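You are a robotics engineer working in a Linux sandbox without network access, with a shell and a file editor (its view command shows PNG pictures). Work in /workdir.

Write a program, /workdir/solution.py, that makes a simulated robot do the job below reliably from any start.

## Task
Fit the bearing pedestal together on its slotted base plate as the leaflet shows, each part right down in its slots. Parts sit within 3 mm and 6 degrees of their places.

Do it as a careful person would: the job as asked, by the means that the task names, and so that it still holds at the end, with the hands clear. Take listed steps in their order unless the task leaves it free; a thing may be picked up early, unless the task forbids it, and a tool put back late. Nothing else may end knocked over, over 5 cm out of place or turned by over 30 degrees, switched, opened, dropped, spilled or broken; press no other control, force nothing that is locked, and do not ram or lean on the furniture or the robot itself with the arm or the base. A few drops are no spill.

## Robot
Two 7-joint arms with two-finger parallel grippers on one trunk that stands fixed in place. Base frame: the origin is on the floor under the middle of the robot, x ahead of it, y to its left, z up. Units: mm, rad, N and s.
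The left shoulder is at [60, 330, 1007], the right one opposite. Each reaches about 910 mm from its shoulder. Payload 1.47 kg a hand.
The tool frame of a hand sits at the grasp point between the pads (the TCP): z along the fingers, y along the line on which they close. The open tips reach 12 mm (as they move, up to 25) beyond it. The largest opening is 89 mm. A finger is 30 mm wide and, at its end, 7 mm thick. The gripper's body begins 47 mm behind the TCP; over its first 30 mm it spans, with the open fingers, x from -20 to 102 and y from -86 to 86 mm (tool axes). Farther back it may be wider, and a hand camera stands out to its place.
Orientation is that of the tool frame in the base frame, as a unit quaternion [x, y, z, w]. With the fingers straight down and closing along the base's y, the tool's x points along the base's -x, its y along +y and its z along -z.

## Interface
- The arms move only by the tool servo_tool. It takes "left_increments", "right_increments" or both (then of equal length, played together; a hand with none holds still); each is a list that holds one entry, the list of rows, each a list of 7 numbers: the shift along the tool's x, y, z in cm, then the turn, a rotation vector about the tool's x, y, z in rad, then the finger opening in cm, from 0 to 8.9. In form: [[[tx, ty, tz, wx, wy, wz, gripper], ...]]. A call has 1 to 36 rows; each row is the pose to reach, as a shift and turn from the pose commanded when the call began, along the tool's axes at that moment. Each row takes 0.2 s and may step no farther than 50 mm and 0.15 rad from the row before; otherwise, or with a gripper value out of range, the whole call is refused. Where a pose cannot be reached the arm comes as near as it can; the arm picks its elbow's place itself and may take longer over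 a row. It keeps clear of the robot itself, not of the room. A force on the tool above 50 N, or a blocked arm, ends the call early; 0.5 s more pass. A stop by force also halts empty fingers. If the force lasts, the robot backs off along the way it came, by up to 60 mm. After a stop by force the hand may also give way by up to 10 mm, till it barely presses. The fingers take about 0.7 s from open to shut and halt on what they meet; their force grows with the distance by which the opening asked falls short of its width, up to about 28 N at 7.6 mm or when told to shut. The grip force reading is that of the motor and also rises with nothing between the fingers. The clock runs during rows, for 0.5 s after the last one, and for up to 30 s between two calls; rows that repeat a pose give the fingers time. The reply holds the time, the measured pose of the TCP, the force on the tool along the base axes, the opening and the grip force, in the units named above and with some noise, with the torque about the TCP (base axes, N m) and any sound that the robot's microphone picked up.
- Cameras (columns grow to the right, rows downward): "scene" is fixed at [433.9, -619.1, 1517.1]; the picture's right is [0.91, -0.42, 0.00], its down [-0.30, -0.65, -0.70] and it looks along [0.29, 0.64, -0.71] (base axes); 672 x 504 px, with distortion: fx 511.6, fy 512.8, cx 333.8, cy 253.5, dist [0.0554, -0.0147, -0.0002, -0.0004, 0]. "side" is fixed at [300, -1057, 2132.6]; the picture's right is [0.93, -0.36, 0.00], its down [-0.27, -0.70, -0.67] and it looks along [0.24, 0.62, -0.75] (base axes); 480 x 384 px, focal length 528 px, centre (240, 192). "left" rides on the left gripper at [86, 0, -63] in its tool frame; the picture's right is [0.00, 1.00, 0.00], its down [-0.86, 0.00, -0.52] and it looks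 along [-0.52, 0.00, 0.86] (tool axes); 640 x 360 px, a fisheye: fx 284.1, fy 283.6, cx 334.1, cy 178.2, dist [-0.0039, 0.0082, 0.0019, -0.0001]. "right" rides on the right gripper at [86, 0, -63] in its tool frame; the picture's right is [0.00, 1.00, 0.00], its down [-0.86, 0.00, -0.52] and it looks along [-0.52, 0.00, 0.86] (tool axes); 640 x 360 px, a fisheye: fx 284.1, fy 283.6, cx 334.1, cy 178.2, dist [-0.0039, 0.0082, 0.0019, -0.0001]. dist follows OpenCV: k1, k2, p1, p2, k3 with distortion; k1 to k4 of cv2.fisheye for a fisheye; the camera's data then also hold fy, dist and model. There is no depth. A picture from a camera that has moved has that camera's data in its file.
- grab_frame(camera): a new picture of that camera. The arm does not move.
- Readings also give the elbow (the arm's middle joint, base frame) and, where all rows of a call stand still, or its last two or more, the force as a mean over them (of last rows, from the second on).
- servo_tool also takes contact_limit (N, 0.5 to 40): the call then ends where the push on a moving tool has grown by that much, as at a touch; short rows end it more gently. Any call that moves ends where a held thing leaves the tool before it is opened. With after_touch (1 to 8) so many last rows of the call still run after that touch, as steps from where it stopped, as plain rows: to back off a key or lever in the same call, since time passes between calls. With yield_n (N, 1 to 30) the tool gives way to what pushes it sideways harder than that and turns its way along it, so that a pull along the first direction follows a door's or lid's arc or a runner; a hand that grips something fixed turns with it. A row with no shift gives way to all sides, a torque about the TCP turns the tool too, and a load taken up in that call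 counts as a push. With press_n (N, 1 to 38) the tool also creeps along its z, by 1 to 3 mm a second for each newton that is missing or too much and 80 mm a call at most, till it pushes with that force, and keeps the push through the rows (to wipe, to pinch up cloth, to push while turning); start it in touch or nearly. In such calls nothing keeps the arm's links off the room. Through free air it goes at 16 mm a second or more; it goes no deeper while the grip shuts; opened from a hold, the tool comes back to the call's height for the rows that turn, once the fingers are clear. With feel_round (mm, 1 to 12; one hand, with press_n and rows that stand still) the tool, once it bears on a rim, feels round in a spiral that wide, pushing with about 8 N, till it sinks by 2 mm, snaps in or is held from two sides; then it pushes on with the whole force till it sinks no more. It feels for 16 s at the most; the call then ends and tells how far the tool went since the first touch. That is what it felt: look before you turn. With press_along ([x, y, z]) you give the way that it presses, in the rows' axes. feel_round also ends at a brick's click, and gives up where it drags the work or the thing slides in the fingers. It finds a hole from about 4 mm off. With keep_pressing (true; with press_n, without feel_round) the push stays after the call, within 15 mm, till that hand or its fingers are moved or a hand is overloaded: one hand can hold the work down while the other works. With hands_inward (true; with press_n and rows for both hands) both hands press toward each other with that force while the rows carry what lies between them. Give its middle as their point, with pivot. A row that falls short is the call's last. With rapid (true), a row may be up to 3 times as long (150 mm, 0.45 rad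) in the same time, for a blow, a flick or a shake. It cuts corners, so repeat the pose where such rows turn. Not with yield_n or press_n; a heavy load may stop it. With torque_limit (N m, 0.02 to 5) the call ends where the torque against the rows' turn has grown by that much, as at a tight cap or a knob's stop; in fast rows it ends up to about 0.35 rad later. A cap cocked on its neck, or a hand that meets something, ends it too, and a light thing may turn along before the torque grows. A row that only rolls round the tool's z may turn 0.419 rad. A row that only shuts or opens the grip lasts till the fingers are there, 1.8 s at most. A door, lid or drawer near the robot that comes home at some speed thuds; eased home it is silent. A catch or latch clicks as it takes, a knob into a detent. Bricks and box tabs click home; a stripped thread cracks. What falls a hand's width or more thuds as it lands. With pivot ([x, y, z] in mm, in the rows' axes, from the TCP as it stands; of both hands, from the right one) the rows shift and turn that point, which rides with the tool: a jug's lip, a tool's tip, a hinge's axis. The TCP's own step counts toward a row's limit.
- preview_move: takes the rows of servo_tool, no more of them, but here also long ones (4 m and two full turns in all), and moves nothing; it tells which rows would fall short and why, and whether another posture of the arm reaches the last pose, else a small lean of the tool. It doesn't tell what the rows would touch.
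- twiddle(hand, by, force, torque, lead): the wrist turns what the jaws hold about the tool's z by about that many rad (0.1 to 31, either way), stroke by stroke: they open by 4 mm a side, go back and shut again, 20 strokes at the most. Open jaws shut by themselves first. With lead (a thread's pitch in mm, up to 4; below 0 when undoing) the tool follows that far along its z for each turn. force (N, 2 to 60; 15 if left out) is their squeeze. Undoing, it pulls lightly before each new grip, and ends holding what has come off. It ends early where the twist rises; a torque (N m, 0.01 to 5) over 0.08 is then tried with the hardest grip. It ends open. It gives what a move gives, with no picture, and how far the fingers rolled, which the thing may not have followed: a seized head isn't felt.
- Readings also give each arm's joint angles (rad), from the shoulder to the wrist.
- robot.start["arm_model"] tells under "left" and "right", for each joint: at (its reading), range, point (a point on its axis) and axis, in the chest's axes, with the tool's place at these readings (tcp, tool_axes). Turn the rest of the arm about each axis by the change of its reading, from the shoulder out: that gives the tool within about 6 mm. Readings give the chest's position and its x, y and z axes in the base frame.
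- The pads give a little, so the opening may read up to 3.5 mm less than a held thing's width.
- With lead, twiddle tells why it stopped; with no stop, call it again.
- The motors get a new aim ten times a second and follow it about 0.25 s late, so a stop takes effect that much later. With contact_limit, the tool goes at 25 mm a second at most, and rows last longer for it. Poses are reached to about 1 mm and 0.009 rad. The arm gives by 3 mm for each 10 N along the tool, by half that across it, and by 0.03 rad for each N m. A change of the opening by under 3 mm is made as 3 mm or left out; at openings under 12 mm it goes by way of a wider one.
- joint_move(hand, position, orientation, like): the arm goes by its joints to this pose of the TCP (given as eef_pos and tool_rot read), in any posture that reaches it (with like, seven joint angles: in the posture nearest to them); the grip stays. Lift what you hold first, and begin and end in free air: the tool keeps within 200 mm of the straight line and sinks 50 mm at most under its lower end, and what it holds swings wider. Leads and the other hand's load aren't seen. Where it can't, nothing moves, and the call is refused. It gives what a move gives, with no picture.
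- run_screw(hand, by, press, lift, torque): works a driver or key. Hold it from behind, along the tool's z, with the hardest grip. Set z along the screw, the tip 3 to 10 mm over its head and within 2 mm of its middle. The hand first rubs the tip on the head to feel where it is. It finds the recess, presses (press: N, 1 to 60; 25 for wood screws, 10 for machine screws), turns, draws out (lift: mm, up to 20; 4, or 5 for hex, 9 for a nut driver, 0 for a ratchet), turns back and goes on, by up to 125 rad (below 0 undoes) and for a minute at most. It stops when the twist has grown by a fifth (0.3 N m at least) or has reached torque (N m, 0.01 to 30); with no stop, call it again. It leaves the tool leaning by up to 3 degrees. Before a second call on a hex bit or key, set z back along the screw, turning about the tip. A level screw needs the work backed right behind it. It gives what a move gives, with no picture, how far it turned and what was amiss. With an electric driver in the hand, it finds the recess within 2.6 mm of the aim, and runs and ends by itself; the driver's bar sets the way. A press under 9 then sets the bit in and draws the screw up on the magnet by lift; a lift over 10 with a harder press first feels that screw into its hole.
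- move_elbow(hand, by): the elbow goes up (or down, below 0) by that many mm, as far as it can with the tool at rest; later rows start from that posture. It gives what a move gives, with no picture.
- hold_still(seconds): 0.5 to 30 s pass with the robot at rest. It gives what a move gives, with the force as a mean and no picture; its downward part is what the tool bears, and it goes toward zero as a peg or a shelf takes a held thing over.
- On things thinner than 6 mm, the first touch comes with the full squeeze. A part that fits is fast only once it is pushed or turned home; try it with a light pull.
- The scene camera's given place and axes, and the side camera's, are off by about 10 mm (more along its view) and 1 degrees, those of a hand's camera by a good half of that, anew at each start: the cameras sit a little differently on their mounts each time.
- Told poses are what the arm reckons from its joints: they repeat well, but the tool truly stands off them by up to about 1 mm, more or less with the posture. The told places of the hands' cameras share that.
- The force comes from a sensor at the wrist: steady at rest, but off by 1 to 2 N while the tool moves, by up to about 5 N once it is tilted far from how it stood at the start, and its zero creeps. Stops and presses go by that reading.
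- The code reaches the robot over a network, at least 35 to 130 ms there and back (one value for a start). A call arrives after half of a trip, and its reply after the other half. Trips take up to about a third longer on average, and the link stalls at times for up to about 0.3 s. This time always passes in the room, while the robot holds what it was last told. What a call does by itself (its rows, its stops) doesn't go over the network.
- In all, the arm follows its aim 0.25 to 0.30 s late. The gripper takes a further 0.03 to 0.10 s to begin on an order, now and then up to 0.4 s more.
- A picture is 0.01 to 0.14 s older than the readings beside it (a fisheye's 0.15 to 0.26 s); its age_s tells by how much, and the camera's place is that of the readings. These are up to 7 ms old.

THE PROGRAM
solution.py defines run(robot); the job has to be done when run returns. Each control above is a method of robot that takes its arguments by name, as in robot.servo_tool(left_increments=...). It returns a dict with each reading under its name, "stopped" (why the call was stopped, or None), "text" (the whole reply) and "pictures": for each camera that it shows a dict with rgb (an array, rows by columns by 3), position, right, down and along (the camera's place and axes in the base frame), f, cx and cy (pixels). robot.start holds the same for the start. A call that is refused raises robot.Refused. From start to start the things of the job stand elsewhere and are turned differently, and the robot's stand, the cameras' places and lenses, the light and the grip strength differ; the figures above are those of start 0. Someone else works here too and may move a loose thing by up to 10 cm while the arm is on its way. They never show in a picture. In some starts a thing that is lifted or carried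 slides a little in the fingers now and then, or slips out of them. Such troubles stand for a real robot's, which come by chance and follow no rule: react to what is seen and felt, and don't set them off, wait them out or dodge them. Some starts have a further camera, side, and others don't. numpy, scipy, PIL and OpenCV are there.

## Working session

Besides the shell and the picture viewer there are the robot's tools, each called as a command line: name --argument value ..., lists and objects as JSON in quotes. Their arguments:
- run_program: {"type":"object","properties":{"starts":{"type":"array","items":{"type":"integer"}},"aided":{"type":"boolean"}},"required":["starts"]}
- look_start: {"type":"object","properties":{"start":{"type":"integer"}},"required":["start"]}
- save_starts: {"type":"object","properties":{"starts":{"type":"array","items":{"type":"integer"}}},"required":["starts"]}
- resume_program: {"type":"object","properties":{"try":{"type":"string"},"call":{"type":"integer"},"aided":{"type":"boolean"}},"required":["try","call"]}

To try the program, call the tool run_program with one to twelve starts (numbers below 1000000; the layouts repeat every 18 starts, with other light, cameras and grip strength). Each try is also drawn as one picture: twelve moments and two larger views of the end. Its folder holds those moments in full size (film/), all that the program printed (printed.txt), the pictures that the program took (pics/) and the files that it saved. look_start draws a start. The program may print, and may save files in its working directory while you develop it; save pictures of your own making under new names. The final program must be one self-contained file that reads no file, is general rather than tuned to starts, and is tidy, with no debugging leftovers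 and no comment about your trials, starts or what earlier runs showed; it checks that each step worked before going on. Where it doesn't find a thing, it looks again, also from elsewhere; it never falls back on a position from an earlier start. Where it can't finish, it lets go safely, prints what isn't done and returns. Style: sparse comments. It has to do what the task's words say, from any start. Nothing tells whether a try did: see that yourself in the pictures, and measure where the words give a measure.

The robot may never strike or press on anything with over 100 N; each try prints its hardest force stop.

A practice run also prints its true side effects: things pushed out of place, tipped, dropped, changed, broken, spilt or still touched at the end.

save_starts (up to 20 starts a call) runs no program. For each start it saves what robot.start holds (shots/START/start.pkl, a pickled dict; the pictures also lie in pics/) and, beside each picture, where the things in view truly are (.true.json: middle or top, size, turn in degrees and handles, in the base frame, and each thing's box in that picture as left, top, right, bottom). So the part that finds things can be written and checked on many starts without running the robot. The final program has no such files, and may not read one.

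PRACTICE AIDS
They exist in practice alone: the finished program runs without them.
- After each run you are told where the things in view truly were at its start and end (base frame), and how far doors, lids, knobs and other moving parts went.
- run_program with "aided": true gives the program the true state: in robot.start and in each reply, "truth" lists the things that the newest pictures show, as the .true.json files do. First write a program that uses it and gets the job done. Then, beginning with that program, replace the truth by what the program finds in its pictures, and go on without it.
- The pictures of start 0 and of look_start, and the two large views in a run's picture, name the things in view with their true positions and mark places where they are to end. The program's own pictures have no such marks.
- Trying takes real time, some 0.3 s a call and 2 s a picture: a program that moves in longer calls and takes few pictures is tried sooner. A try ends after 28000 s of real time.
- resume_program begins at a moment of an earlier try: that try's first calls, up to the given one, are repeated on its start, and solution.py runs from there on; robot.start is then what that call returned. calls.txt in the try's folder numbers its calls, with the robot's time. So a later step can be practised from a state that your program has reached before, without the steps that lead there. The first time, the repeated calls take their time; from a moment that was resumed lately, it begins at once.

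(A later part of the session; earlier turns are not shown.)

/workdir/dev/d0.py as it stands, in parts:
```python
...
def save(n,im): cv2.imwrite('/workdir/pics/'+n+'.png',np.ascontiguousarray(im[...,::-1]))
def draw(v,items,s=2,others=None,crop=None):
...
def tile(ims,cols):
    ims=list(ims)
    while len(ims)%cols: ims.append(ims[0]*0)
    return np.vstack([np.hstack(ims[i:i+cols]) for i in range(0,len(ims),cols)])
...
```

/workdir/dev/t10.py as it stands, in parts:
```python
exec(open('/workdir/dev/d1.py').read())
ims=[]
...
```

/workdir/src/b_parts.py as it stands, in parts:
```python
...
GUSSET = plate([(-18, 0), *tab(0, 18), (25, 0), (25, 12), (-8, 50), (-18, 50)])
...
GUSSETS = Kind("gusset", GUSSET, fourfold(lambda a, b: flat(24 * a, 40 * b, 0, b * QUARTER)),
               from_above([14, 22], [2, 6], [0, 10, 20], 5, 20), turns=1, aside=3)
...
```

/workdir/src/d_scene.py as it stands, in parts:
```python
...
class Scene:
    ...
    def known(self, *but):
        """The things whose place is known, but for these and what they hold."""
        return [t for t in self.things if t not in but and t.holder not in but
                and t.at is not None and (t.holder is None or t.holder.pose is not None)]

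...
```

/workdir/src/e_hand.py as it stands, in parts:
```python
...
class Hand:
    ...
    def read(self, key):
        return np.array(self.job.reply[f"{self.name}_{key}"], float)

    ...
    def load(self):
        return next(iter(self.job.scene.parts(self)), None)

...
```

View /workdir/pics/ex1.png

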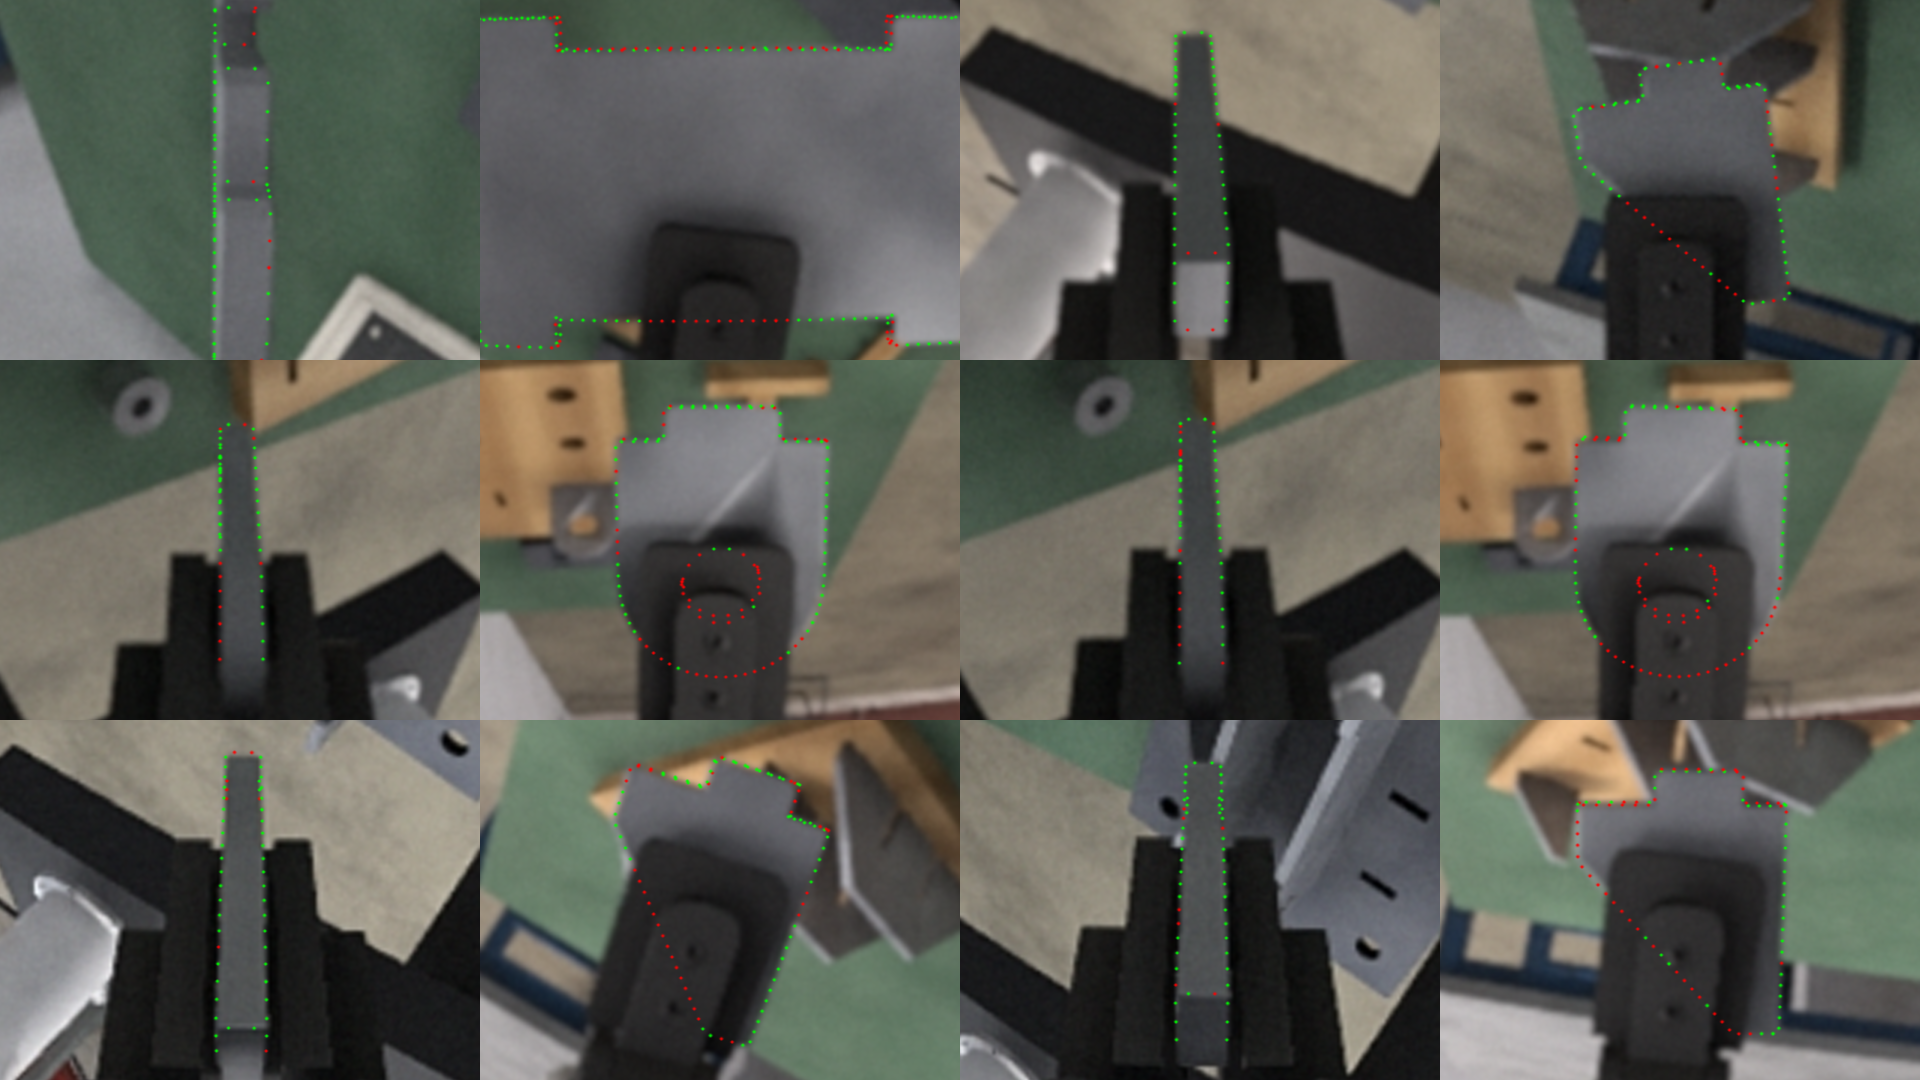

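```bash
cd /workdir; grep -v "^      " runs/023_start5/log.txt | cut -c1-200 | grep -v "locate base\|take_hold ->\|split" | awk -F'[][]' '$2>=280' | head -90
```

```text
[284] seek gusset 8
[284] candidates ->  | 0.85 107 [ 735. -676.  884.]  | 0.61 227 [ 520. -649.  816.]  | 0.56 223 [ 532. -643.  854.]  | 0.72 92 [ 737. -678.  888.]
[296] candidates ->  | 0.64 109 [ 469. -644.  789.]  | 0.53 201 [ 462. -652.  772.]  | 0.53 183 [ 463. -638.  774.]  | 0.54 147 [ 467. -643.  779.]
[296] look_closer -> gusset [ 475.2 -624.8  796.4] yaw -48.9 up [36.3 35.9]
[296] seek -> [ 475.2 -624.8  796.4] yaw -48.9 up [36.3 35.9] None
[296] seek gusset 8
[296] candidates ->  | 0.83 129 [ 723. -663.  874.]  | 0.78 124 [ 739. -680.  884.]  | 0.79 72 [ 725. -665.  881.]  | 0.55 205 [ 522. -645.  820.]
[308] candidates ->  | 0.63 237 [ 623. -374.  808.]  | 0.54 200 [ 643. -382.  823.]  | 0.50 268 [ 652. -343.  795.]  | 0.50 245 [ 650. -359.  808.]
[308] look_closer -> gusset [ 632.7 -356.8  798.4] yaw 176.8 up [-25.9 -41.6]
[308] seek -> [ 632.7 -356.8  798.4] yaw 176.8 up [-25.9 -41.6] None
[308] review -> 
[308] take_hold right gusset [ 475.2 -624.8  796.4] yaw -48.9 up [36.3 35.9] grasp [ -0.77  -0.   -14.89] [0. 0. 1.] 5.00 3.43 goal [ 475.2 -624.8  796.4] yaw -48.9 up [36.3 35.9]
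[313]     locate gusset 0.58 89 [-4.45 -1.41  5.95  0.79  3.53  1.73]
[313] take_hold right gusset [ 471.9 -627.   790. ] yaw -46.4 up [38.9 34.4] grasp [ -0.77  -0.   -14.89] [0. 0. 1.] 5.00 3.43 goal [ 471.9 -627.   790. ] yaw -46.4 up [38.9 34.4]
[316]     locate gusset 0.57 91 [-4.26  0.87 -3.03  0.34 -2.    0.93]
[321] TROUBLE the fingers did not get a gusset
[351] seek gusset 8
[351] candidates ->
[351] seek -> None None
[351] seek gusset 8
[351] candidates ->
[351] seek -> None None
[378] seek gusset 16
[378] candidates ->  | 0.37 251 [ 754. -669.  876.]
[391] candidates ->  | 0.60 96 [ 457. -653.  773.]  | 0.42 242 [ 615. -373.  807.]  | 0.42 222 [ 619. -394.  819.]  | 0.38 227 [ 596. -383.  808.]
[391] look_closer -> gusset [ 453.8 -632.1  769.8] yaw 3.7 up [44.1 36.5]
[391] seek -> [ 453.8 -632.1  769.8] yaw 3.7 up [44.1 36.5] None
[391] seek gusset 16
[391] candidates ->  | 0.37 251 [ 754. -669.  876.]
[403] candidates ->  | 0.56 206 [ 656. -348.  800.]  | 0.62 138 [ 646. -334.  783.]  | 0.56 190 [ 647. -356.  799.]  | 0.52 212 [ 643. -335.  785.]
[403] look_closer -> gusset [ 637.  -359.2  801.2] yaw -44.5 up [ 37.8 -42.2]
[403] seek -> [ 637.  -359.2  801.2] yaw -44.5 up [ 37.8 -42.2] None
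[403] review -> 
[403] take_hold right gusset [ 453.8 -632.1  769.8] yaw 3.7 up [44.1 36.5] grasp [14.85 -0.   -9.36] [-0.87  0.    0.5 ] 5.00 3.15 goal [ 453.8 -632.1  769.8] yaw 3.7 up [44.1 36.5]
[408]     locate gusset 0.65 99 [-5.21 -2.77 -5.64  0.04 -6.06  2.36]
[408] take_hold right gusset [ 452.5 -626.7  763.8] yaw -6.1 up [45.6 34.6] grasp [14.85 -0.   -9.36] [-0.87  0.    0.5 ] 5.00 3.15 goal [ 452.5 -626.7  763.8] yaw -6.1 up [45.6 34.6]
[411]     locate gusset 0.60 91 [-4.35  0.86  5.66  0.05 -4.5   1.13]
[411] take_hold right gusset [ 448.9 -632.1  760.6] yaw -13.7 up [45.9 33.7] grasp [19.7  -0.   -3.91] [-0.97  0.    0.26] 5.00 3.11 goal [ 448.9 -632.1  760.6] yaw -13.7 up [45.9 33.7]
[417]     locate gusset 0.45 62 [-4.64  0.03  2.95 -0.09 -3.59  1.28]
[417] TROUBLE the gusset is not where it was
[447] seek gusset 8
[447] candidates ->  | 0.82 92 [ 739. -679.  877.]  | 0.66 122 [ 738. -675.  883.]  | 0.55 105 [ 729. -667.  889.]
[459] candidates ->  | 0.52 206 [ 464. -642.  773.]  | 0.49 231 [ 461. -655.  770.]  | 0.49 213 [ 471. -626.  788.]  | 0.57 89 [ 457. -653.  776.]
[459] look_closer -> gusset [ 449.6 -643.   755.9] yaw -82.3 up [  8.8 -37. ]
[459] seek -> [ 449.6 -643.   755.9] yaw -82.3 up [  8.8 -37. ] None
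[459] seek gusset 8
[459] candidates ->  | 0.82 92 [ 739. -679.  877.]  | 0.66 122 [ 738. -675.  883.]  | 0.55 105 [ 729. -667.  889.]
[471] candidates ->  | 0.53 203 [ 649. -342.  790.]  | 0.51 233 [ 651. -355.  806.]  | 0.52 203 [ 645. -351.  794.]  | 0.51 211 [ 638. -337.  782.]
[471] look_closer -> gusset [ 630.5 -353.3  793.3] yaw -39.3 up [ 36.  -42.3]
[471] seek -> [ 630.5 -353.3  793.3] yaw -39.3 up [ 36.  -42.3] None
[471] review -> 
[471] take_hold right gusset [ 449.6 -643.   755.9] yaw -82.3 up [  8.8 -37. ] grasp [ 2.    0.   37.89] [ 0.  0. -1.] 5 0.17 goal [566.4 -70.1 747.5] yaw -97.5 up [-0.   0.1]
[476]     locate gusset 0.64 109 [ 2.92 -1.6  -1.67  0.5   4.1  -0.32]
[476] take_hold right gusset [ 447.7 -646.2  756.2] yaw -85.2 up [  5.9 -36.6] grasp [ 2.    0.   37.89] [ 0.  0. -1.] 5 0.17 goal [566.4 -70.1 747.5] yaw -97.5 up [-0.   0.1]
[479]     locate gusset 0.43 69 [-1.08 -0.13 -4.21  0.98  5.27 -0.58]
[479] TROUBLE the gusset is not where it was
[509] seek gusset 8
[509] candidates ->  | 0.71 96 [ 730. -668.  883.]  | 0.61 89 [ 728. -666.  883.]  | 0.52 110 [ 729. -667.  896.]  | 0.49 113 [ 730. -667.  897.]
[521] candidates ->  | 0.62 234 [ 460. -627.  781.]  | 0.59 169 [ 469. -646.  785.]  | 0.67 107 [ 477. -641.  796.]  | 0.59 152 [ 466. -632.  781.]
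[521] look_closer -> gusset [ 453.3 -645.8  772. ] yaw 123.9 up [-34.9  33.9]
[521] seek -> [ 453.3 -645.8  772. ] yaw 123.9 up [-34.9  33.9] None
[521] seek gusset 8
[521] candidates ->  | 0.71 96 [ 730. -668.  883.]  | 0.61 89 [ 728. -666.  883.]  | 0.52 110 [ 729. -667.  896.]  | 0.49 113 [ 730. -667.  897.]
[533] candidates ->
[533] look_closer -> gusset None
[545] candidates ->  | 0.59 231 [ 586. -366.  804.]  | 0.55 248 [ 588. -370.  811.]  | 0.55 212 [ 590. -359.  799.]  | 0.52 233 [ 590. -361.  804.]
[545] look_closer -> gusset [ 604.2 -355.1  800.8] yaw 145.7 up [-43.1 -34.3]
[545] seek -> [ 604.2 -355.1  800.8] yaw 145.7 up [-43.1 -34.3] None
[545] review -> 
[545] take_hold right gusset [ 453.3 -645.8  772. ] yaw 123.9 up [-34.9  33.9] grasp [ 2.    0.   37.89] [ 0.  0. -1.] 5 0.17 goal [566.5 -70.1 747.1] yaw -97.5 up [-0.   0.1]
[550]     locate gusset 0.69 105 [ 5.97 -2.3  -4.91 -1.39  3.84 -1.17]
[550] take_hold right gusset [ 450.6 -645.6  764.4] yaw 126.6 up [-37.6  32.4] grasp [ 2.    0.   37.89] [ 0.  0. -1.] 5 0.17 goal [566.5 -70.1 747.1] yaw -97.5 up [-0.   0.1]
[553]     locate gusset 0.69 105 [ 5.16  0.4  -4.79 -0.67  2.26 -0.79]
[553] take_hold right gusset [ 446.3 -646.3  758.9] yaw 128.2 up [-39.1  31.6] grasp [ 2.    0.   37.89] [ 0.  0. -1.] 5 0.17 goal [566.5 -70.1 747.1] yaw -97.5 up [-0.   0.1]
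[556]     locate gusset 0.45 60 [ 5.5   0.23 -4.61 -0.4   1.33 -1.41]
[556] TROUBLE the gusset is not where it was
[586] seek gusset 8
[586] candidates ->  | 0.56 230 [ 520. -649.  815.]  | 0.52 202 [ 533. -641.  867.]  | 0.56 125 [ 731. -667.  882.]  | 0.49 150 [621. -46. 765.]
[598] candidates ->  | 0.54 229 [ 593. -371.  806.]  | 0.67 87 [ 581. -368.  796.]  | 0.53 198 [ 580. -358.  790.]  | 0.53 184 [ 577. -377.  804.]
[598] look_closer -> gusset [ 583.5 -359.2  790.6] yaw 24.3 up [-1.7 38.1]
[598] seek -> [ 583.5 -359.2  790.6] yaw 24.3 up [-1.7 38.1] None
[598] seek gusset 8
[598] candidates ->  | 0.66 123 [ 741. -678.  896.]  | 0.55 230 [ 520. -649.  814.]  | 0.55 182 [621. -47. 769.]  | 0.53 202 [ 533. -641.  867.]
[610] candidates ->  | 0.59 157 [ 466. -637.  778.]  | 0.51 163 [ 486. -638.  814.]  | 0.47 163 [ 488. -651.  811.]  | 0.46 156 [ 496. -645.  821.]
[610] look_closer -> gusset [ 479.7 -639.8  795. ] yaw 90.6 up [ -0.6 -35.7]
[610] seek -> [ 479.7 -639.8  795. ] yaw 90.6 up [ -0.6 -35.7] None
[610] review -> 
[610] take_hold right gusset [ 583.5 -359.2  790.6] yaw 24.3 up [-1.7 38.1] grasp [-29.47   0.     9.26] [ 0.97 -0.   -0.26] 5.00 4.30 goal [ 583.5 -359.2  790.6] yaw 24.3 up [-1.7 38.1]
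[615]     locate gusset 0.43 124 [-0.75  0.37 -3.47  0.57 -3.15 -1.16]
[615] TROUBLE the gusset is not where it was
```

```bash
cd /workdir; grep -v "^      " runs/023_start12/log.txt | cut -c1-200 | grep -v "locate base\|take_hold ->\|split" | awk -F'[][]' '$2>=68' | head -70
```

```text
[89] candidates ->  | 0.63 249 [758.  23. 752.]  | 0.63 249 [758.  23. 752.]  | 0.63 249 [758.  23. 752.]  | 0.62 248 [758.  23. 752.]
[89] look_closer -> boss [752.6  24.  752.1] yaw 80.9 up [-26.8  50.6]
[89] seek -> [752.6  24.  752.1] yaw 80.9 up [-26.8  50.6] None
[89] review -> 
[89] park boss
[89] take_hold right boss [603.5 -75.7 755.3] yaw 0.0 up [-0.1  0.1] grasp [ 0.   0.  28.4] [ 0.  0. -1.] 26 0.00 goal [ 580. -160.  747.] yaw -30.0 up [0. 0.]
[97]     locate boss 0.91 67 [ 0.44  0.37  0.05 -0.11  0.   -0.  ]
[107]     held 0.93 42 [-0.24  0.33 -0.3  -0.07 -0.24  0.  ] 0.93 42 [-0.24  0.33 -0.3  -0.07 -0.24  0.  ]
[110]     parked [ 0.66 -0.17  0.78]
[112] take_hold left web [718.4 290.9 757.5] yaw -76.2 up [-0.   0.1] grasp [ 0.    0.   53.89] [ 0.  0. -1.] 5 0.00 goal [566.  -28.  747.9] yaw 163.1 up [-0.  0.]
[118]     locate large board 0.86 739 [ 0.13  0.08  0.72 -0.05 -0.01 -0.04]
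[123] seat left web [-0. 19.  0.] yaw 0.0 up [0. 0.]
[127]     held 0.85 100 [ 0.1   0.13  0.26 -0.26 -0.7   0.07] 0.88 101 [-0.23  0.11  1.71 -0.27 -0.2   0.08]
[131]     held 0.91 100 [-0.3  -0.02  0.21 -0.03 -0.32  0.03] 0.91 100 [-0.3  -0.02  0.21 -0.03 -0.32  0.03]
[133]     touch [1.17 0.09 5.31] [-0.5  0.1 -4.2]
[134]     felt [ 1.73  0.69 -0.69] None
[136]     pressed True [ 1.73  0.69 -0.69] [-0.3 -0.9 -2. ]
[140] drag base plate [-20.  15.   0.] [570.3 -10.3 747.7] yaw 161.8 up [-0.1 -0.1]
[140] take_hold right web [564.3 -28.4 747.7] yaw 161.8 up [-0.1 -0.1] grasp [ 0.    0.   35.89] [ 0.  0. -1.] 5 0.00 goal [544.3 -13.4 747.7] yaw 161.8 up [-0.1 -0.1]
[153]     dragged [ 7.4 -6.7  4.1] [-0.25 -0.3  -0.19] [ 8.65 -6.46  3.75]
[160] drag -> [551.7   3.  748.4] yaw 160.6 up [ 0. -0.]
[160] take_hold left web [669.9 278.8 758.1] yaw -76.3 up [-0.   0.1] grasp [ 0.    0.   53.89] [ 0.  0. -1.] 5 0.00 goal [558.   20.9 748.4] yaw 160.6 up [ 0. -0.]
[166]     locate large board 0.89 541 [-0.1   0.02 -0.25  0.06  0.01  0.01]
[171] seat left web [  0. -19.   0.] yaw 0.0 up [-0. -0.]
[175]     held 0.54 99 [-0.09  0.16 -0.01 -0.38  0.02  0.08] 0.83 72 [  0.09   0.22   4.63  -0.01 -15.11   0.11]
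[180]     held 0.79 71 [ 0.02 -0.02  0.08 -0.06 -0.18  0.01] 0.82 83 [-1.38 -0.03 10.49 -0.09 12.26  0.03]
[182] TROUBLE the left hand met something
[199] seek boss 4
[199] candidates ->  | 0.70 47 [603. 370. 771.]  | 0.40 227 [759.  20. 753.]  | 0.40 224 [759.  20. 753.]  | 0.38 253 [765.  19. 753.]
[218] candidates ->  | 0.44 162 [761.  21. 753.]  | 0.43 168 [757.  21. 752.]  | 0.41 170 [757.  21. 752.]  | 0.39 149 [762.  20. 753.]
[218] look_closer -> boss None
[238] candidates ->  | 0.53 213 [758.  22. 752.]  | 0.52 218 [758.  22. 752.]  | 0.52 211 [758.  22. 752.]  | 0.52 211 [758.  22. 752.]
[238] look_closer -> boss None
[252] candidates ->  | 0.67 18 [ 701. -257.  771.]  | 0.39 166 [756.   9. 752.]  | 0.55 31 [ 646. -259.  771.]  | 0.58 24 [ 696. -254.  771.]
[252] look_closer -> boss None
[252] seek -> None None
[265] seek boss 8
[265] candidates ->  | 0.70 47 [603. 370. 771.]  | 0.41 251 [764.  20. 753.]  | 0.40 235 [757.  21. 753.]  | 0.39 243 [759.  21. 751.]
[284] candidates ->  | 0.43 169 [757.  21. 753.]  | 0.43 169 [756.  21. 753.]  | 0.37 147 [762.  20. 753.]  | 0.36 162 [762.  21. 753.]
[284] look_closer -> boss None
[304] candidates ->  | 0.55 209 [757.  22. 752.]  | 0.55 209 [757.  22. 752.]  | 0.54 212 [757.  22. 752.]  | 0.53 214 [757.  22. 752.]
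[304] look_closer -> boss [752.   22.6 752.3] yaw 80.8 up [28.3 49.8]
[304] seek -> [752.   22.6 752.3] yaw 80.8 up [28.3 49.8] None
[304] review -> 
[304] examine left
[316]     held 0.15 457 [-0.37 -0.14 -0.09  0.04 -0.38 -0.04] 0.29 445 [ 1.14  0.05 12.4   0.06  0.85 -0.03]
[318] seat left web [  0. -19.   0.] yaw 0.0 up [0. 0.]
[322]     held 0.58 71 [-0.25 -0.13  0.18 -0.02 -0.68  0.  ] 0.72 86 [ 0.03  0.01  7.58  0.   -2.4  -0.  ]
[325]     held 0.75 87 [ 0.03 -0.08  0.08 -0.09 -0.16 -0.01] 0.83 76 [-3.05 -0.03 12.15  0.07  8.37 -0.05]
[327] TROUBLE the left hand met something
[328]   !! servo_tool stopped in row 6 (left hand): the held thing left the tool; the commanded pose is now the measured one []
[328] TROUBLE a web slipped out of the fingers
[356] seek boss 8
[356] candidates ->  | 0.49 213 [625.  55. 754.]  | 0.48 215 [625.  55. 754.]  | 0.46 213 [625.  55. 754.]  | 0.46 212 [624.  55. 754.]
[376] candidates ->  | 0.63 246 [758.  23. 752.]  | 0.63 246 [758.  23. 752.]  | 0.52 233 [765.  22. 752.]  | 0.46 228 [763.  22. 753.]
[376] look_closer -> boss [752.8  23.6 752.3] yaw 168.0 up [-57.3   0. ]
[376] seek -> [752.8  23.6 752.3] yaw 168.0 up [-57.3   0. ] None
[376] seek web 8
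[376] candidates ->  | 0.77 876 [546.  62. 750.]  | 0.77 876 [546.  62. 750.]  | 0.69 939 [546.  62. 753.]  | 0.67 1025 [546.  61. 754.]
[396] candidates ->  | 0.89 1071 [546.  62. 750.]  | 0.89 1073 [546.  62. 750.]  | 0.61 1010 [546.  62. 750.]  | 0.61 1010 [546.  62. 750.]
[396] look_closer -> web [537.7  33.  749.8] yaw -16.6 up [  0.1 -57.3]
[396] seek -> [537.7  33.  749.8] yaw -16.6 up [  0.1 -57.3] None
[396] review -> 
[396] park web
[396] nudge -> left [546.3  61.8 776.2] yaw 180.0 up [0. 0.] [ 17.32 -10.     0.  ]
[424] candidates ->  | 0.89 961 [547.  62. 750.]  | 0.89 958 [547.  62. 750.]  | 0.59 958 [547.  61. 750.]  | 0.59 958 [547.  61. 750.]
[424] look_closer -> web [538.8  32.9 750. ] yaw 163.4 up [-0.2 57.3]
[424] park web
[424] nudge -> left [547.4  61.6 775.9] yaw 180.0 up [0. 0.] [ 17.32 -10.     0.  ]
[452] candidates ->  | 0.90 1040 [547.  62. 750.]  | 0.89 1037 [547.  62. 750.]  | 0.80 1033 [547.  62. 752.]  | 0.59 960 [547.  61. 750.]
```

```bash
cd /workdir; grep -v "^      " runs/023_start5/log.txt | cut -c1-200 | grep -v "locate base\|take_hold ->\|split" | awk -F'[][]' '$2>=215 && $2<=284'; cat > dev/t11.py <<'E'
exec(open('/workdir/dev/d1.py').read())
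ims=[]
j,V=replay('023_start12')
for n in (166,175,180,316,322):
    v=[v for v in V if v.n<=n][-1]
    S=restore(j,v); hand=next((h for h in j.hands if h.load),None)
    ims.append(draw(v,[(hand.load.shape,hand.load.pose)] if hand else [],1))
j,V=replay('023_start5')
for n in (290,293,296,302,305,308,313):
    v=[v for v in V if v.n<=n][-1]; S=restore(j,v)
    ims.append(draw(v,[(GUSSET,t.pose) for t in S.known() if t.kind is GUSSETS],1))
print(S.outline)
save('ex2',tile(ims,3))
E
python dev/t11.py
```

```text
[215] review -> 
[215] examine right
[224]     held 0.38 154 [-0.52 -0.1  -0.29 -0.13  0.19 -0.02] 0.70 151 [-1.1  -0.03  7.6   0.19  2.6   0.01]
[226] seat right gusset [-24. -40.   0.] yaw -90.0 up [-0. -0.]
[230]     held 0.80 60 [-0.02 -0.02  0.06  0.12 -0.17  0.01] 0.87 60 [ 1.54  0.05 -2.87  0.05 -4.59  0.01]
[234]     held 0.00 0 [0. 0. 0. 0. 0. 0.] 0.00 0 [-1.5   0.    0.   -0.   -2.25 -0.  ]
[236]     touch [-0.02 -0.28  4.75] [ 0.3  0.1 -1.2]
[237]     felt [ 0.29  0.52 -0.58] None
[239]     pressed True [ 0.4   0.24 -0.69] [-0.1  0.2  0.4]
[243] take_hold right gusset [ 692.4 -412.2  757.3] yaw 21.2 up [ 0.1 -0.1] grasp [ 2.    0.   37.89] [ 0.  0. -1.] 5 0.17 goal [527.7  15.1 747.2] yaw 82.6 up [-0.1 -0. ]
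[249]     locate small board 0.90 737 [-0.52  0.52 -0.07  0.07  0.11 -0.19]
[254] seat right gusset [ 24. -40.   0.] yaw -90.0 up [-0. -0.]
[255]   !! joint_move stopped (right hand): the held thing left the tool; the commanded pose is now the measured one []
[255] TROUBLE a gusset slipped out of the fingers
[284] seek gusset 8
[284] candidates ->  | 0.85 107 [ 735. -676.  884.]  | 0.61 227 [ 520. -649.  816.]  | 0.56 223 [ 532. -643.  854.]  | 0.72 92 [ 737. -678.  888.]
[[1097.5  582.5]
 [1055.   585. ]
 [ 962.5  590. ]
 [ 795.   592.5]
 [ 455.   592.5]
 [ 442.5  590. ]
 [ 440.   580. ]
 [ 437.5  522.5]
 [ 437.5 -537.5]
 [ 440.  -687.5]
 [ 487.5 -692.5]
 [1050.  -692.5]
 [1075.  -690. ]
 [1082.5 -687.5]
 [1097.5 -632.5]]
```

View /workdir/pics/ex2.png

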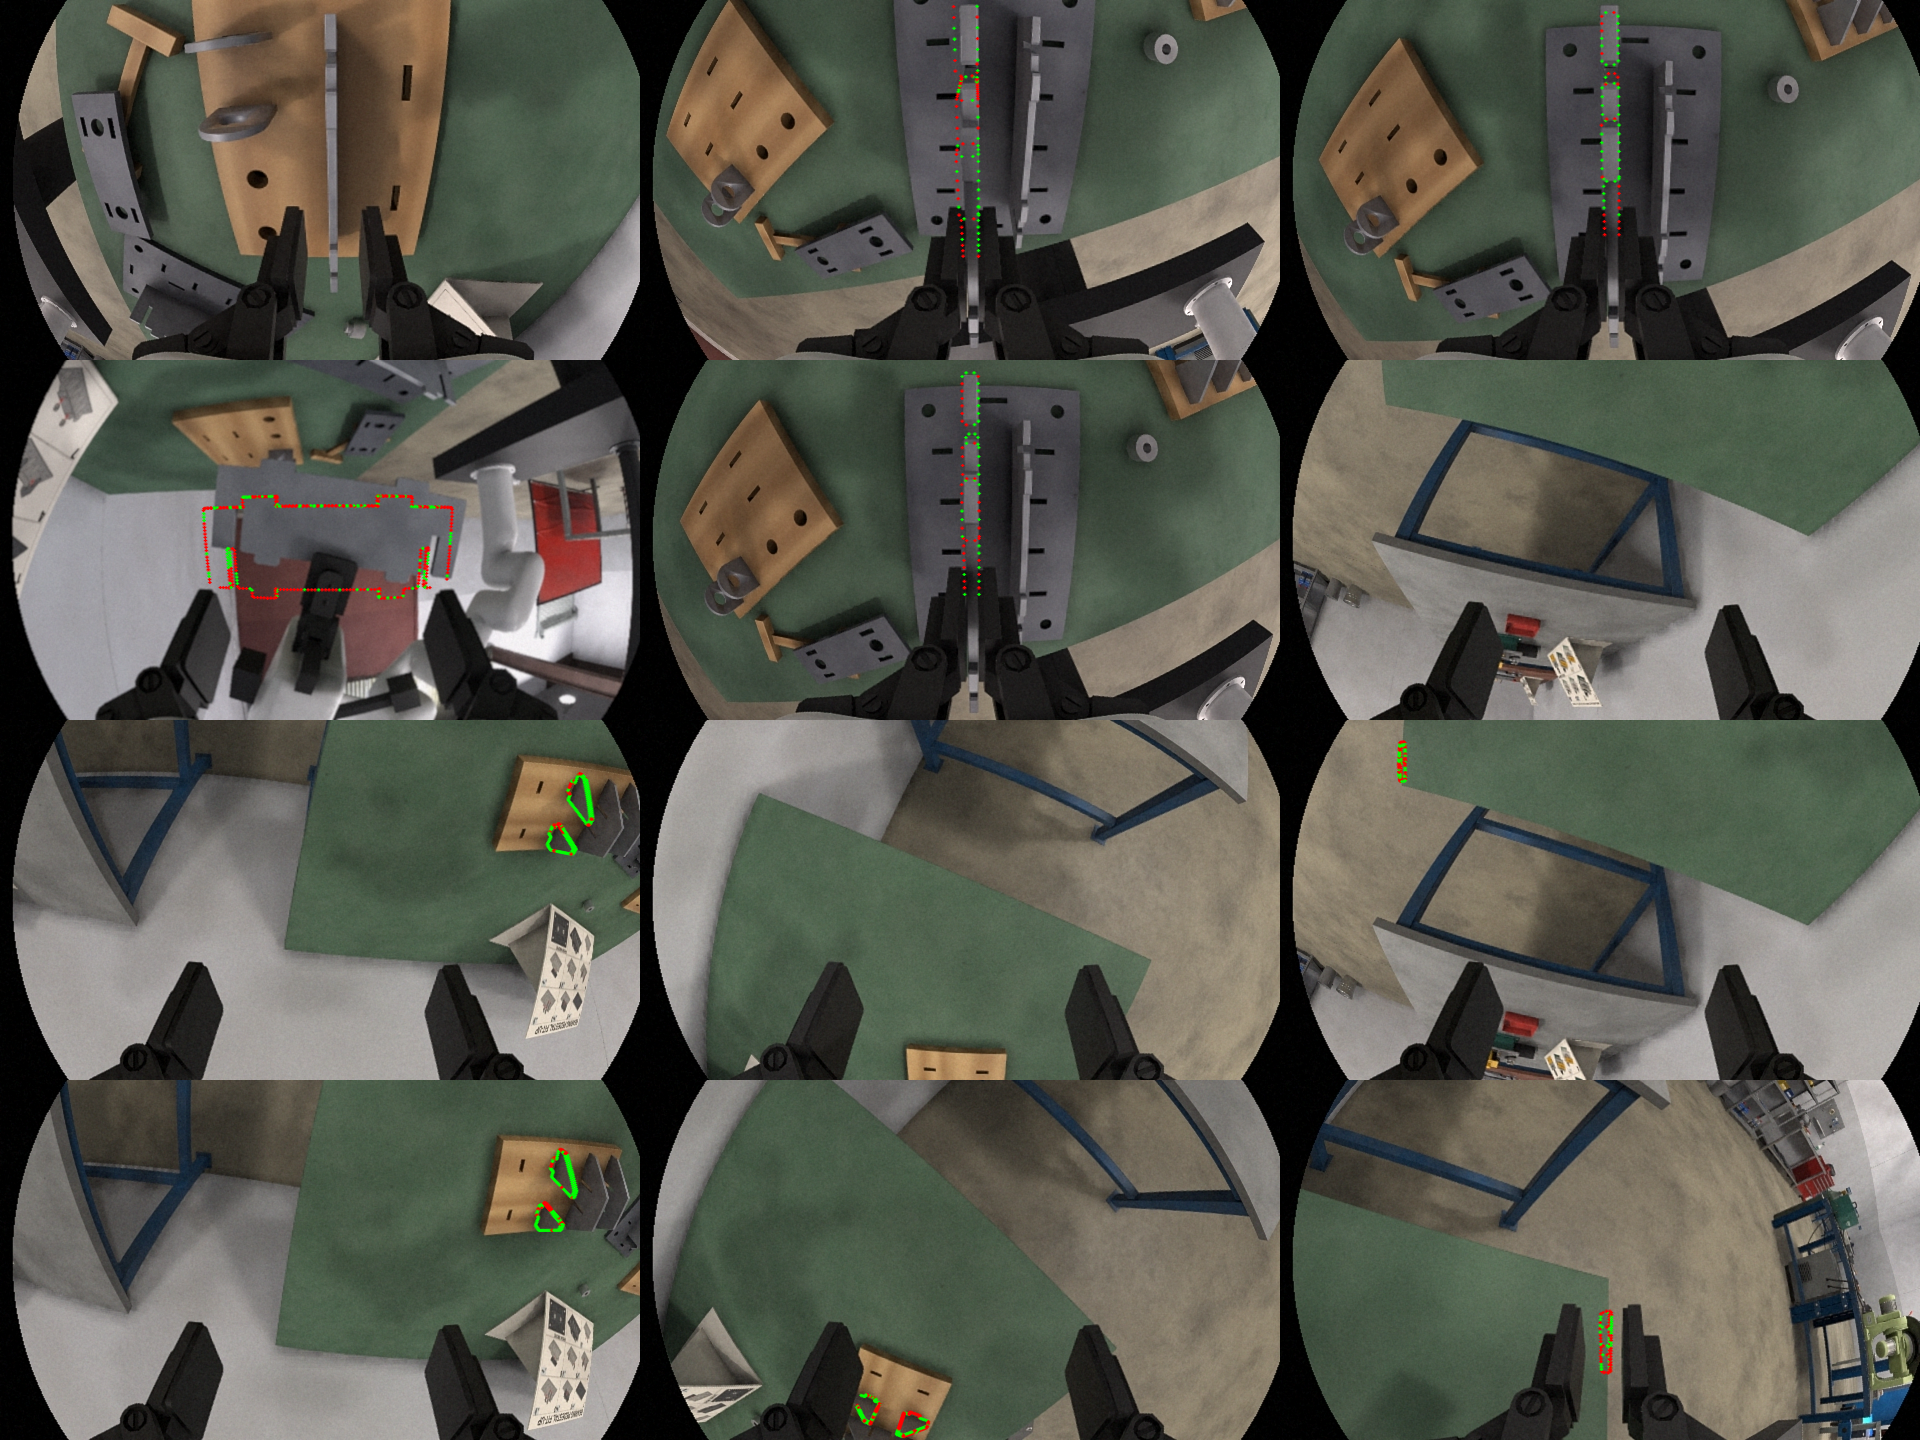

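```bash
cd /workdir; python -c "import mujoco" 2>&1; python -c "import pybullet" 2>&1; python -c "import numba" 2>&1; which gcc g++ cc; for s in 1 2 3 4; do echo "== $s"; grep -v "^      " runs/023_start$s/log.txt | cut -c1-170 | grep "TROUBLE\|seek ->\|examine\|nudge\|hand_over [lr]\|park " | awk -F'[][]' '$2>=90'; done | head -150
```

```text
Traceback (most recent call last):
  File "<string>", line 1, in <module>
    import pybullet
ModuleNotFoundError: No module named 'pybullet'
Traceback (most recent call last):
  File "<string>", line 1, in <module>
    import numba
ModuleNotFoundError: No module named 'numba'
== 1
[90] park top plate
[100] TROUBLE a top plate slipped out of the fingers
[129] seek -> [565.2 277.1 760.4] yaw 89.1 up [ 4.  -1.3] None
[129] park top plate
[304] TROUBLE a gusset does not go into its place
[306] TROUBLE a gusset slipped out of the fingers
[352] seek -> [ 730.4 -397.6  757.5] yaw -176.4 up [57.3 -0.1] None
[362] hand_over left [ 2.    0.   45.89] [ 0.  0. -1.] 5
[363] TROUBLE joint_move was refused: it found no way there; nothing moved
[377] hand_over left [ 2.    0.   45.89] [ 0.  0. -1.] 5
[399] TROUBLE a gusset slipped out of the fingers
[448] seek -> [654.2 144.7 742.1] yaw -2.9 up [ -0.6 -57.3] None
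[459] hand_over right [ 5.47 -0.   48.13] [-0.17  0.   -0.98] 5
[697] TROUBLE the boss is not where it was
[727] seek -> [673.4 112.3 746.7] yaw 0.0 up [0. 0.] None
== 2
[101] TROUBLE a top plate slipped out of the fingers
[130] seek -> [633.3 298.5 766.1] yaw 137.2 up [0.  0.4] None
[130] park top plate
[193] TROUBLE a web does not go into its place
[209] examine left
[349] TROUBLE a gusset does not go into its place
[365] examine right
[494] TROUBLE a rib does not go into its place
[509] examine right
[520] hand_over left [16.92 -0.   -3.58] [-0.5   0.    0.87] 5.00
[540] hand_over right [ 0.    0.   59.89] [ 0.  0. -1.] 5
[647] TROUBLE a lug does not go into its place
[663] examine left
[701] TROUBLE a lug does not go into its place
[716] examine left
[753] TROUBLE a lug does not go into its place
[768] examine left
[804] TROUBLE a lug does not go into its place
[819] examine left
[859] TROUBLE a lug does not go into its place
[874] examine left
[900] park boss
[960] TROUBLE a top plate slipped out of the fingers
[988] seek -> [635.5 153.7 752.5] yaw 169.9 up [1.3 5.6] None
[988] park top plate
[1003] TROUBLE a top plate slipped out of the fingers
[1032] seek -> [640.6 521.3 748.2] yaw -0.1 up [-0.4 -0.3] None
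== 3
[109] seek -> [557.9  74.2 754.7] yaw 0.0 up [0.1 0. ] None
[109] park boss
[129] park top plate
[207] TROUBLE a web does not go into its place
[209] TROUBLE a web slipped out of the fingers
[251] seek -> [596.6 223.9 754.6] yaw 148.8 up [-0.  -0.3] None
[414] TROUBLE a gusset does not go into its place
[430] examine right
[467] TROUBLE a gusset does not go into its place
[482] examine right
[516] TROUBLE the right hand met something
[518] TROUBLE a gusset slipped out of the fingers
[566] seek -> [ 572.7 -117.6  742.5] yaw 154.5 up [  1.3 -57.3] None
[566] park gusset
[566] nudge -> left [ 560.4 -135.5  769.4] yaw 180.0 up [0. 0.] [-38.64 -10.35   0.  ]
[609] hand_over left [ 2.    0.   37.89] [ 0.  0. -1.] 5
[652] TROUBLE a gusset does not go into its place
[668] examine left
[695] TROUBLE a gusset can't be lined up with its place
== 4
[90] park top plate
[212] TROUBLE a web does not go into its place
[228] examine left
[268] TROUBLE a web does not go into its place
[284] examine left
[447] TROUBLE a rib can't be lined up with its place
[464] examine right
[476] hand_over left [16.92 -0.   -3.58] [-0.5   0.    0.87] 5.00
[477] TROUBLE joint_move was refused: it found no way there; nothing moved
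[492] examine right
[504] hand_over left [16.92 -0.   -3.58] [-0.5   0.    0.87] 5.00
[505] TROUBLE joint_move was refused: it found no way there; nothing moved
[520] examine right
[532] hand_over left [16.92 -0.   -3.58] [-0.5   0.    0.87] 5.00
[533] TROUBLE joint_move was refused: it found no way there; nothing moved
[548] examine right
[560] hand_over left [16.92 -0.   -3.58] [-0.5   0.    0.87] 5.00
[561] TROUBLE joint_move was refused: it found no way there; nothing moved
[576] examine right
[588] hand_over left [16.92 -0.   -3.58] [-0.5   0.    0.87] 5.00
[589] TROUBLE joint_move was refused: it found no way there; nothing moved
[604] examine right
[616] hand_over left [16.92 -0.   -3.58] [-0.5   0.    0.87] 5.00
[617] TROUBLE joint_move was refused: it found no way there; nothing moved
[632] examine right
[644] hand_over left [16.92 -0.   -3.58] [-0.5   0.    0.87] 5.00
[645] TROUBLE joint_move was refused: it found no way there; nothing movedwhich: no gcc in (/usr/local/sbin:/usr/local/bin:/usr/sbin:/usr/bin:/sbin:/bin)
which: no g++ in (/usr/local/sbin:/usr/local/bin:/usr/sbin:/usr/bin:/sbin:/bin)
which: no cc in (/usr/local/sbin:/usr/local/bin:/usr/sbin:/usr/bin:/sbin:/bin)
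```

```bash
cd /workdir; sed -n 395,430p runs/023_start12/calls.txt | cut -c1-260; grep "nudge ->" runs/023_start12/log.txt | cut -c1-120 | awk 'NR%6==1'; grep "TROUBLE" runs/023_start12/log.txt
```

```text
395 807.4 s hold_still
396 807.4 s grab_frame
397 825.6 s servo_tool
398 827.7 s joint_move
399 828.9 s servo_tool
400 832.3 s servo_tool
401 836.2 s servo_tool
402 837.3 s servo_tool
403 844.9 s servo_tool
404 846.9 s servo_tool
405 848.5 s servo_tool
406 853.8 s joint_move
407 854.8 s servo_tool
408 855.9 s hold_still
409 855.9 s grab_frame
410 857.2 s servo_tool
411 859.0 s joint_move
412 860.0 s servo_tool
413 861.1 s hold_still
414 861.2 s grab_frame
415 862.4 s servo_tool
416 868.4 s joint_move
417 869.4 s servo_tool
418 870.5 s hold_still
419 870.5 s grab_frame
420 871.8 s servo_tool
421 873.6 s joint_move
422 874.6 s servo_tool
423 875.7 s hold_still
424 875.7 s grab_frame
425 896.0 s servo_tool
426 898.3 s joint_move
427 899.5 s servo_tool
428 903.0 s servo_tool
429 906.8 s servo_tool
430 907.9 s servo_tool
[396] nudge -> left [546.3  61.8 776.2] yaw 180.0 up [0. 0.] [ 17.32 -10.     0.  ]
[564] nudge -> left [547.4  61.6 776.3] yaw 180.0 up [0. 0.] [ 17.32 -10.     0.  ]
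[732] nudge -> left [547.3  61.7 776.2] yaw 180.0 up [0. 0.] [ 17.32 -10.     0.  ]
[900] nudge -> left [547.5  61.7 776.5] yaw 180.0 up [0. 0.] [ 17.32 -10.     0.  ]
[1068] nudge -> left [547.5  61.4 776.2] yaw 180.0 up [0. 0.] [ 17.32 -10.     0.  ]
[1236] nudge -> left [547.7  61.5 776. ] yaw 180.0 up [0. 0.] [ 17.32 -10.     0.  ]
[1404] nudge -> left [547.8  61.3 776. ] yaw 180.0 up [0. 0.] [ 17.32 -10.     0.  ]
[1572] nudge -> left [547.6  61.  776. ] yaw 180.0 up [0. 0.] [ 17.32 -10.     0.  ]
[1740] nudge -> left [547.9  60.8 775.9] yaw 180.0 up [0. 0.] [ 17.32 -10.     0.  ]
[1908] nudge -> left [547.8  60.8 776. ] yaw 180.0 up [0. 0.] [ 17.32 -10.     0.  ]
[2076] nudge -> left [547.7  60.6 776. ] yaw 180.0 up [0. 0.] [ 17.32 -10.     0.  ]
[2244] nudge -> left [547.8  60.6 776. ] yaw 180.0 up [0. 0.] [ 17.32 -10.     0.  ]
[2412] nudge -> left [547.7  60.6 775.9] yaw 180.0 up [0. 0.] [ 17.32 -10.     0.  ]
[2580] nudge -> left [547.8  60.5 776.2] yaw 180.0 up [0. 0.] [ 17.32 -10.     0.  ]
[2748] nudge -> left [547.7  60.3 775.9] yaw 180.0 up [0. 0.] [ 17.32 -10.     0.  ]
[2916] nudge -> left [547.8  60.2 775.7] yaw 180.0 up [0. 0.] [ 17.32 -10.     0.  ]
[3084] nudge -> left [547.7  60.2 776. ] yaw 180.0 up [0. 0.] [ 17.32 -10.     0.  ]
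[3252] nudge -> left [547.9  60.4 776.3] yaw 180.0 up [0. 0.] [ 17.32 -10.     0.  ]
[3420] nudge -> left [547.8  60.3 776.1] yaw 180.0 up [0. 0.] [ 17.32 -10.     0.  ]
[182] TROUBLE the left hand met something
[327] TROUBLE the left hand met something
[328] TROUBLE a web slipped out of the fingers
```

```bash
cd /workdir; f(){ grep -v "^      " runs/023_start$1/log.txt | cut -c1-190 | grep -v "locate base\|take_hold ->\|split\|candid" | awk -F'[][]' -v a=$2 -v b=$3 '$2>=a && $2<=b'; echo; }; f 3 170 210; f 1 278 307; f 4 180 300 | grep -v "touch\|felt"
```

```text
[170]     locate large board 0.73 745 [-0.21  0.3   0.79  0.56 -0.01  0.01]
[170] drag -> [693.9 429.3 758.5] yaw -80.7 up [0.  0.6]
[170] take_hold left web [701.8 430.6 758.6] yaw -80.7 up [0.  0.6] grasp [ 0.    0.   53.89] [ 0.  0. -1.] 5 0.00 goal [582.6 138.5 747.3] yaw -97.8 up [-0.1  0.1]
[174]     locate large board 0.75 742 [-0.31  0.25  0.18  0.2  -0.05 -0.03]
[179] seat left web [  0. -19.   0.] yaw 180.0 up [-0.  0.]
[183]     held 0.47 153 [ 0.32  0.26 -0.01  0.04  0.01  0.17] 0.64 144 [-4.32  0.06  1.5  -0.02 -6.8   0.07]
[186]     held 0.65 144 [ 0.08 -0.04 -0.03  0.1   0.15 -0.01] 0.72 148 [ 3.65 -0.07  2.95  0.14  2.34  0.03]
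[190]     held 0.65 144 [ 0.13 -0.01 -0.04  0.08  0.11 -0.03] 0.63 155 [1.46 0.06 2.94 0.   4.61 0.01]
[192]     touch [ 0.05  0.18 10.75] [ 1.  -0.2 -2.1]
[193]     felt [1.18 0.78 4.75] None
[194]     touch [1.27 0.37 4.76] [ 1.1  0.  -0.5]
[195]     felt [4.69 0.62 4.56] None
[197]     pressed True [ 4.27 -0.71  4.47] [ 0.4 -0.3 -0.9]
[201]     held 0.62 143 [ 0.05  0.32 -0.14  0.07  0.26  0.15] 0.67 135 [ 4.38 -0.09  4.36 -0.23 -0.9   0.04]
[203]     touch [ 0.15 -0.88  5.86] [ 0.4  0.  -2.1]
[204]     felt [1.34 2.07 4.77] None
[206]     pressed True [2.59 2.1  4.88] [ 0.6 -0.2 -2. ]
[207] TROUBLE a web does not go into its place
[209]   !! joint_move stopped (left hand): the held thing left the tool; the commanded pose is now the measured one ['heard: thud']
[209] TROUBLE a web slipped out of the fingers

[279]     locate small board 0.89 667 [ 0.06  0.13 -0.1   0.   -0.07  0.02]
[284] seat right gusset [-24.  40.   0.] yaw 90.0 up [0. 0.]
[288]     held 0.95 59 [0.2  0.12 0.18 0.13 0.1  0.02] 0.98 59 [ 0.32  0.1   1.82  0.23 -2.64  0.03]
[291]     held 0.00 0 [0. 0. 0. 0. 0. 0.] 0.12 16 [ 0.   -0.    9.   -0.   20.84  0.  ]
[293]     touch [-1.23 -0.3   2.12] [0.1 0.  0.4]
[295]     pressed True [-1.05 -0.3   2.01] [-0.1 -0.4  0.5]
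[299]     held 0.00 0 [0. 0. 0. 0. 0. 0.] 0.27 45 [ 5.93  0.07  4.46  0.04 20.86  0.  ]
[301]     touch [-1.46 -0.13  2.3 ] [ 0.6 -0.2  0.7]
[303]     pressed True [-1.3  -0.36  2.21] [ 0.4 -0.5  0.5]
[304] TROUBLE a gusset does not go into its place
[306]   !! joint_move stopped (right hand): the held thing left the tool; the commanded pose is now the measured one ['heard: thud']
[306] TROUBLE a gusset slipped out of the fingers

[182]     locate large board 0.78 605 [ 0.03  0.07 -1.44 -0.36 -0.03 -0.01]
[187] seat left web [  0. -19.   0.] yaw 180.0 up [-0.  0.]
[191]     held 0.46 138 [ 0.13  0.22  0.21  0.31 -0.2   0.01] 0.76 144 [-1.53  0.21  4.8   0.47 -1.25 -0.11]
[194]     held 0.78 145 [-0.03  0.07  0.09 -0.01  0.04 -0.  ] 0.78 145 [-0.03  0.07  0.09 -0.01  0.04 -0.  ]
[197]     held 0.74 144 [ 0.04  0.01  0.18  0.01 -0.24 -0.05] 0.74 145 [-0.07  0.02  0.26  0.03  0.29  0.  ]
[202]     pressed True [-0.11  0.03  5.25] [ 0.8 -0.4 -1.7]
[206]     held 0.61 142 [-0.04  0.35  0.19  0.05 -0.31  0.18] 0.62 152 [ 0.31  0.11  0.1  -0.07 -3.94 -0.05]
[211]     pressed True [0.17 1.07 4.97] [-2.8  2.1  1.2]
[212] TROUBLE a web does not go into its place
[228] review -> 
[228] examine left
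[238]     held 0.32 536 [ 0.61  0.04  0.05 -0.36  0.65 -0.23] 0.69 536 [-0.53  0.47  7.09 -0.16  0.62 -0.06]
[240] seat left web [ -0. -19.   0.] yaw 180.0 up [-0.  0.]
[245]     held 0.49 140 [ 0.45 -0.17  0.1   0.29 -0.22 -0.03] 0.64 143 [ 2.76  0.11 -8.91  0.28 -2.18 -0.02]
[248]     held 0.58 143 [ 0.01  0.03  0.18  0.11 -0.29 -0.05] 0.58 149 [ 0.1   0.06 -1.58  0.07 -1.6   0.01]
[253]     held 0.61 140 [0.07 0.09 0.19 0.47 0.07 0.02] 0.58 154 [ 1.29 -0.23 -4.5   0.15 -4.44 -0.07]
[258]     pressed True [ 0.02 -0.25 10.  ] [ 1.  -0.6 -1.8]
[262]     held 0.55 141 [-0.26  0.09 -0.02 -0.21 -0.21  0.04] 0.57 148 [ 0.12  0.14 -1.6  -0.19 -1.69  0.01]
[267]     pressed True [1.07 0.17 9.46] [ 1.2 -0.3 -1.7]
[268] TROUBLE a web does not go into its place
[284] review -> 
[284] examine left
[294]     held 0.22 545 [ 0.15 -0.36 -0.34 -0.65 -0.31 -0.28] 0.63 509 [-2.92  0.54 13.17  0.03  1.46  0.01]
[296] seat left web [  0. -19.   0.] yaw 180.0 up [ 0. -0.]
```

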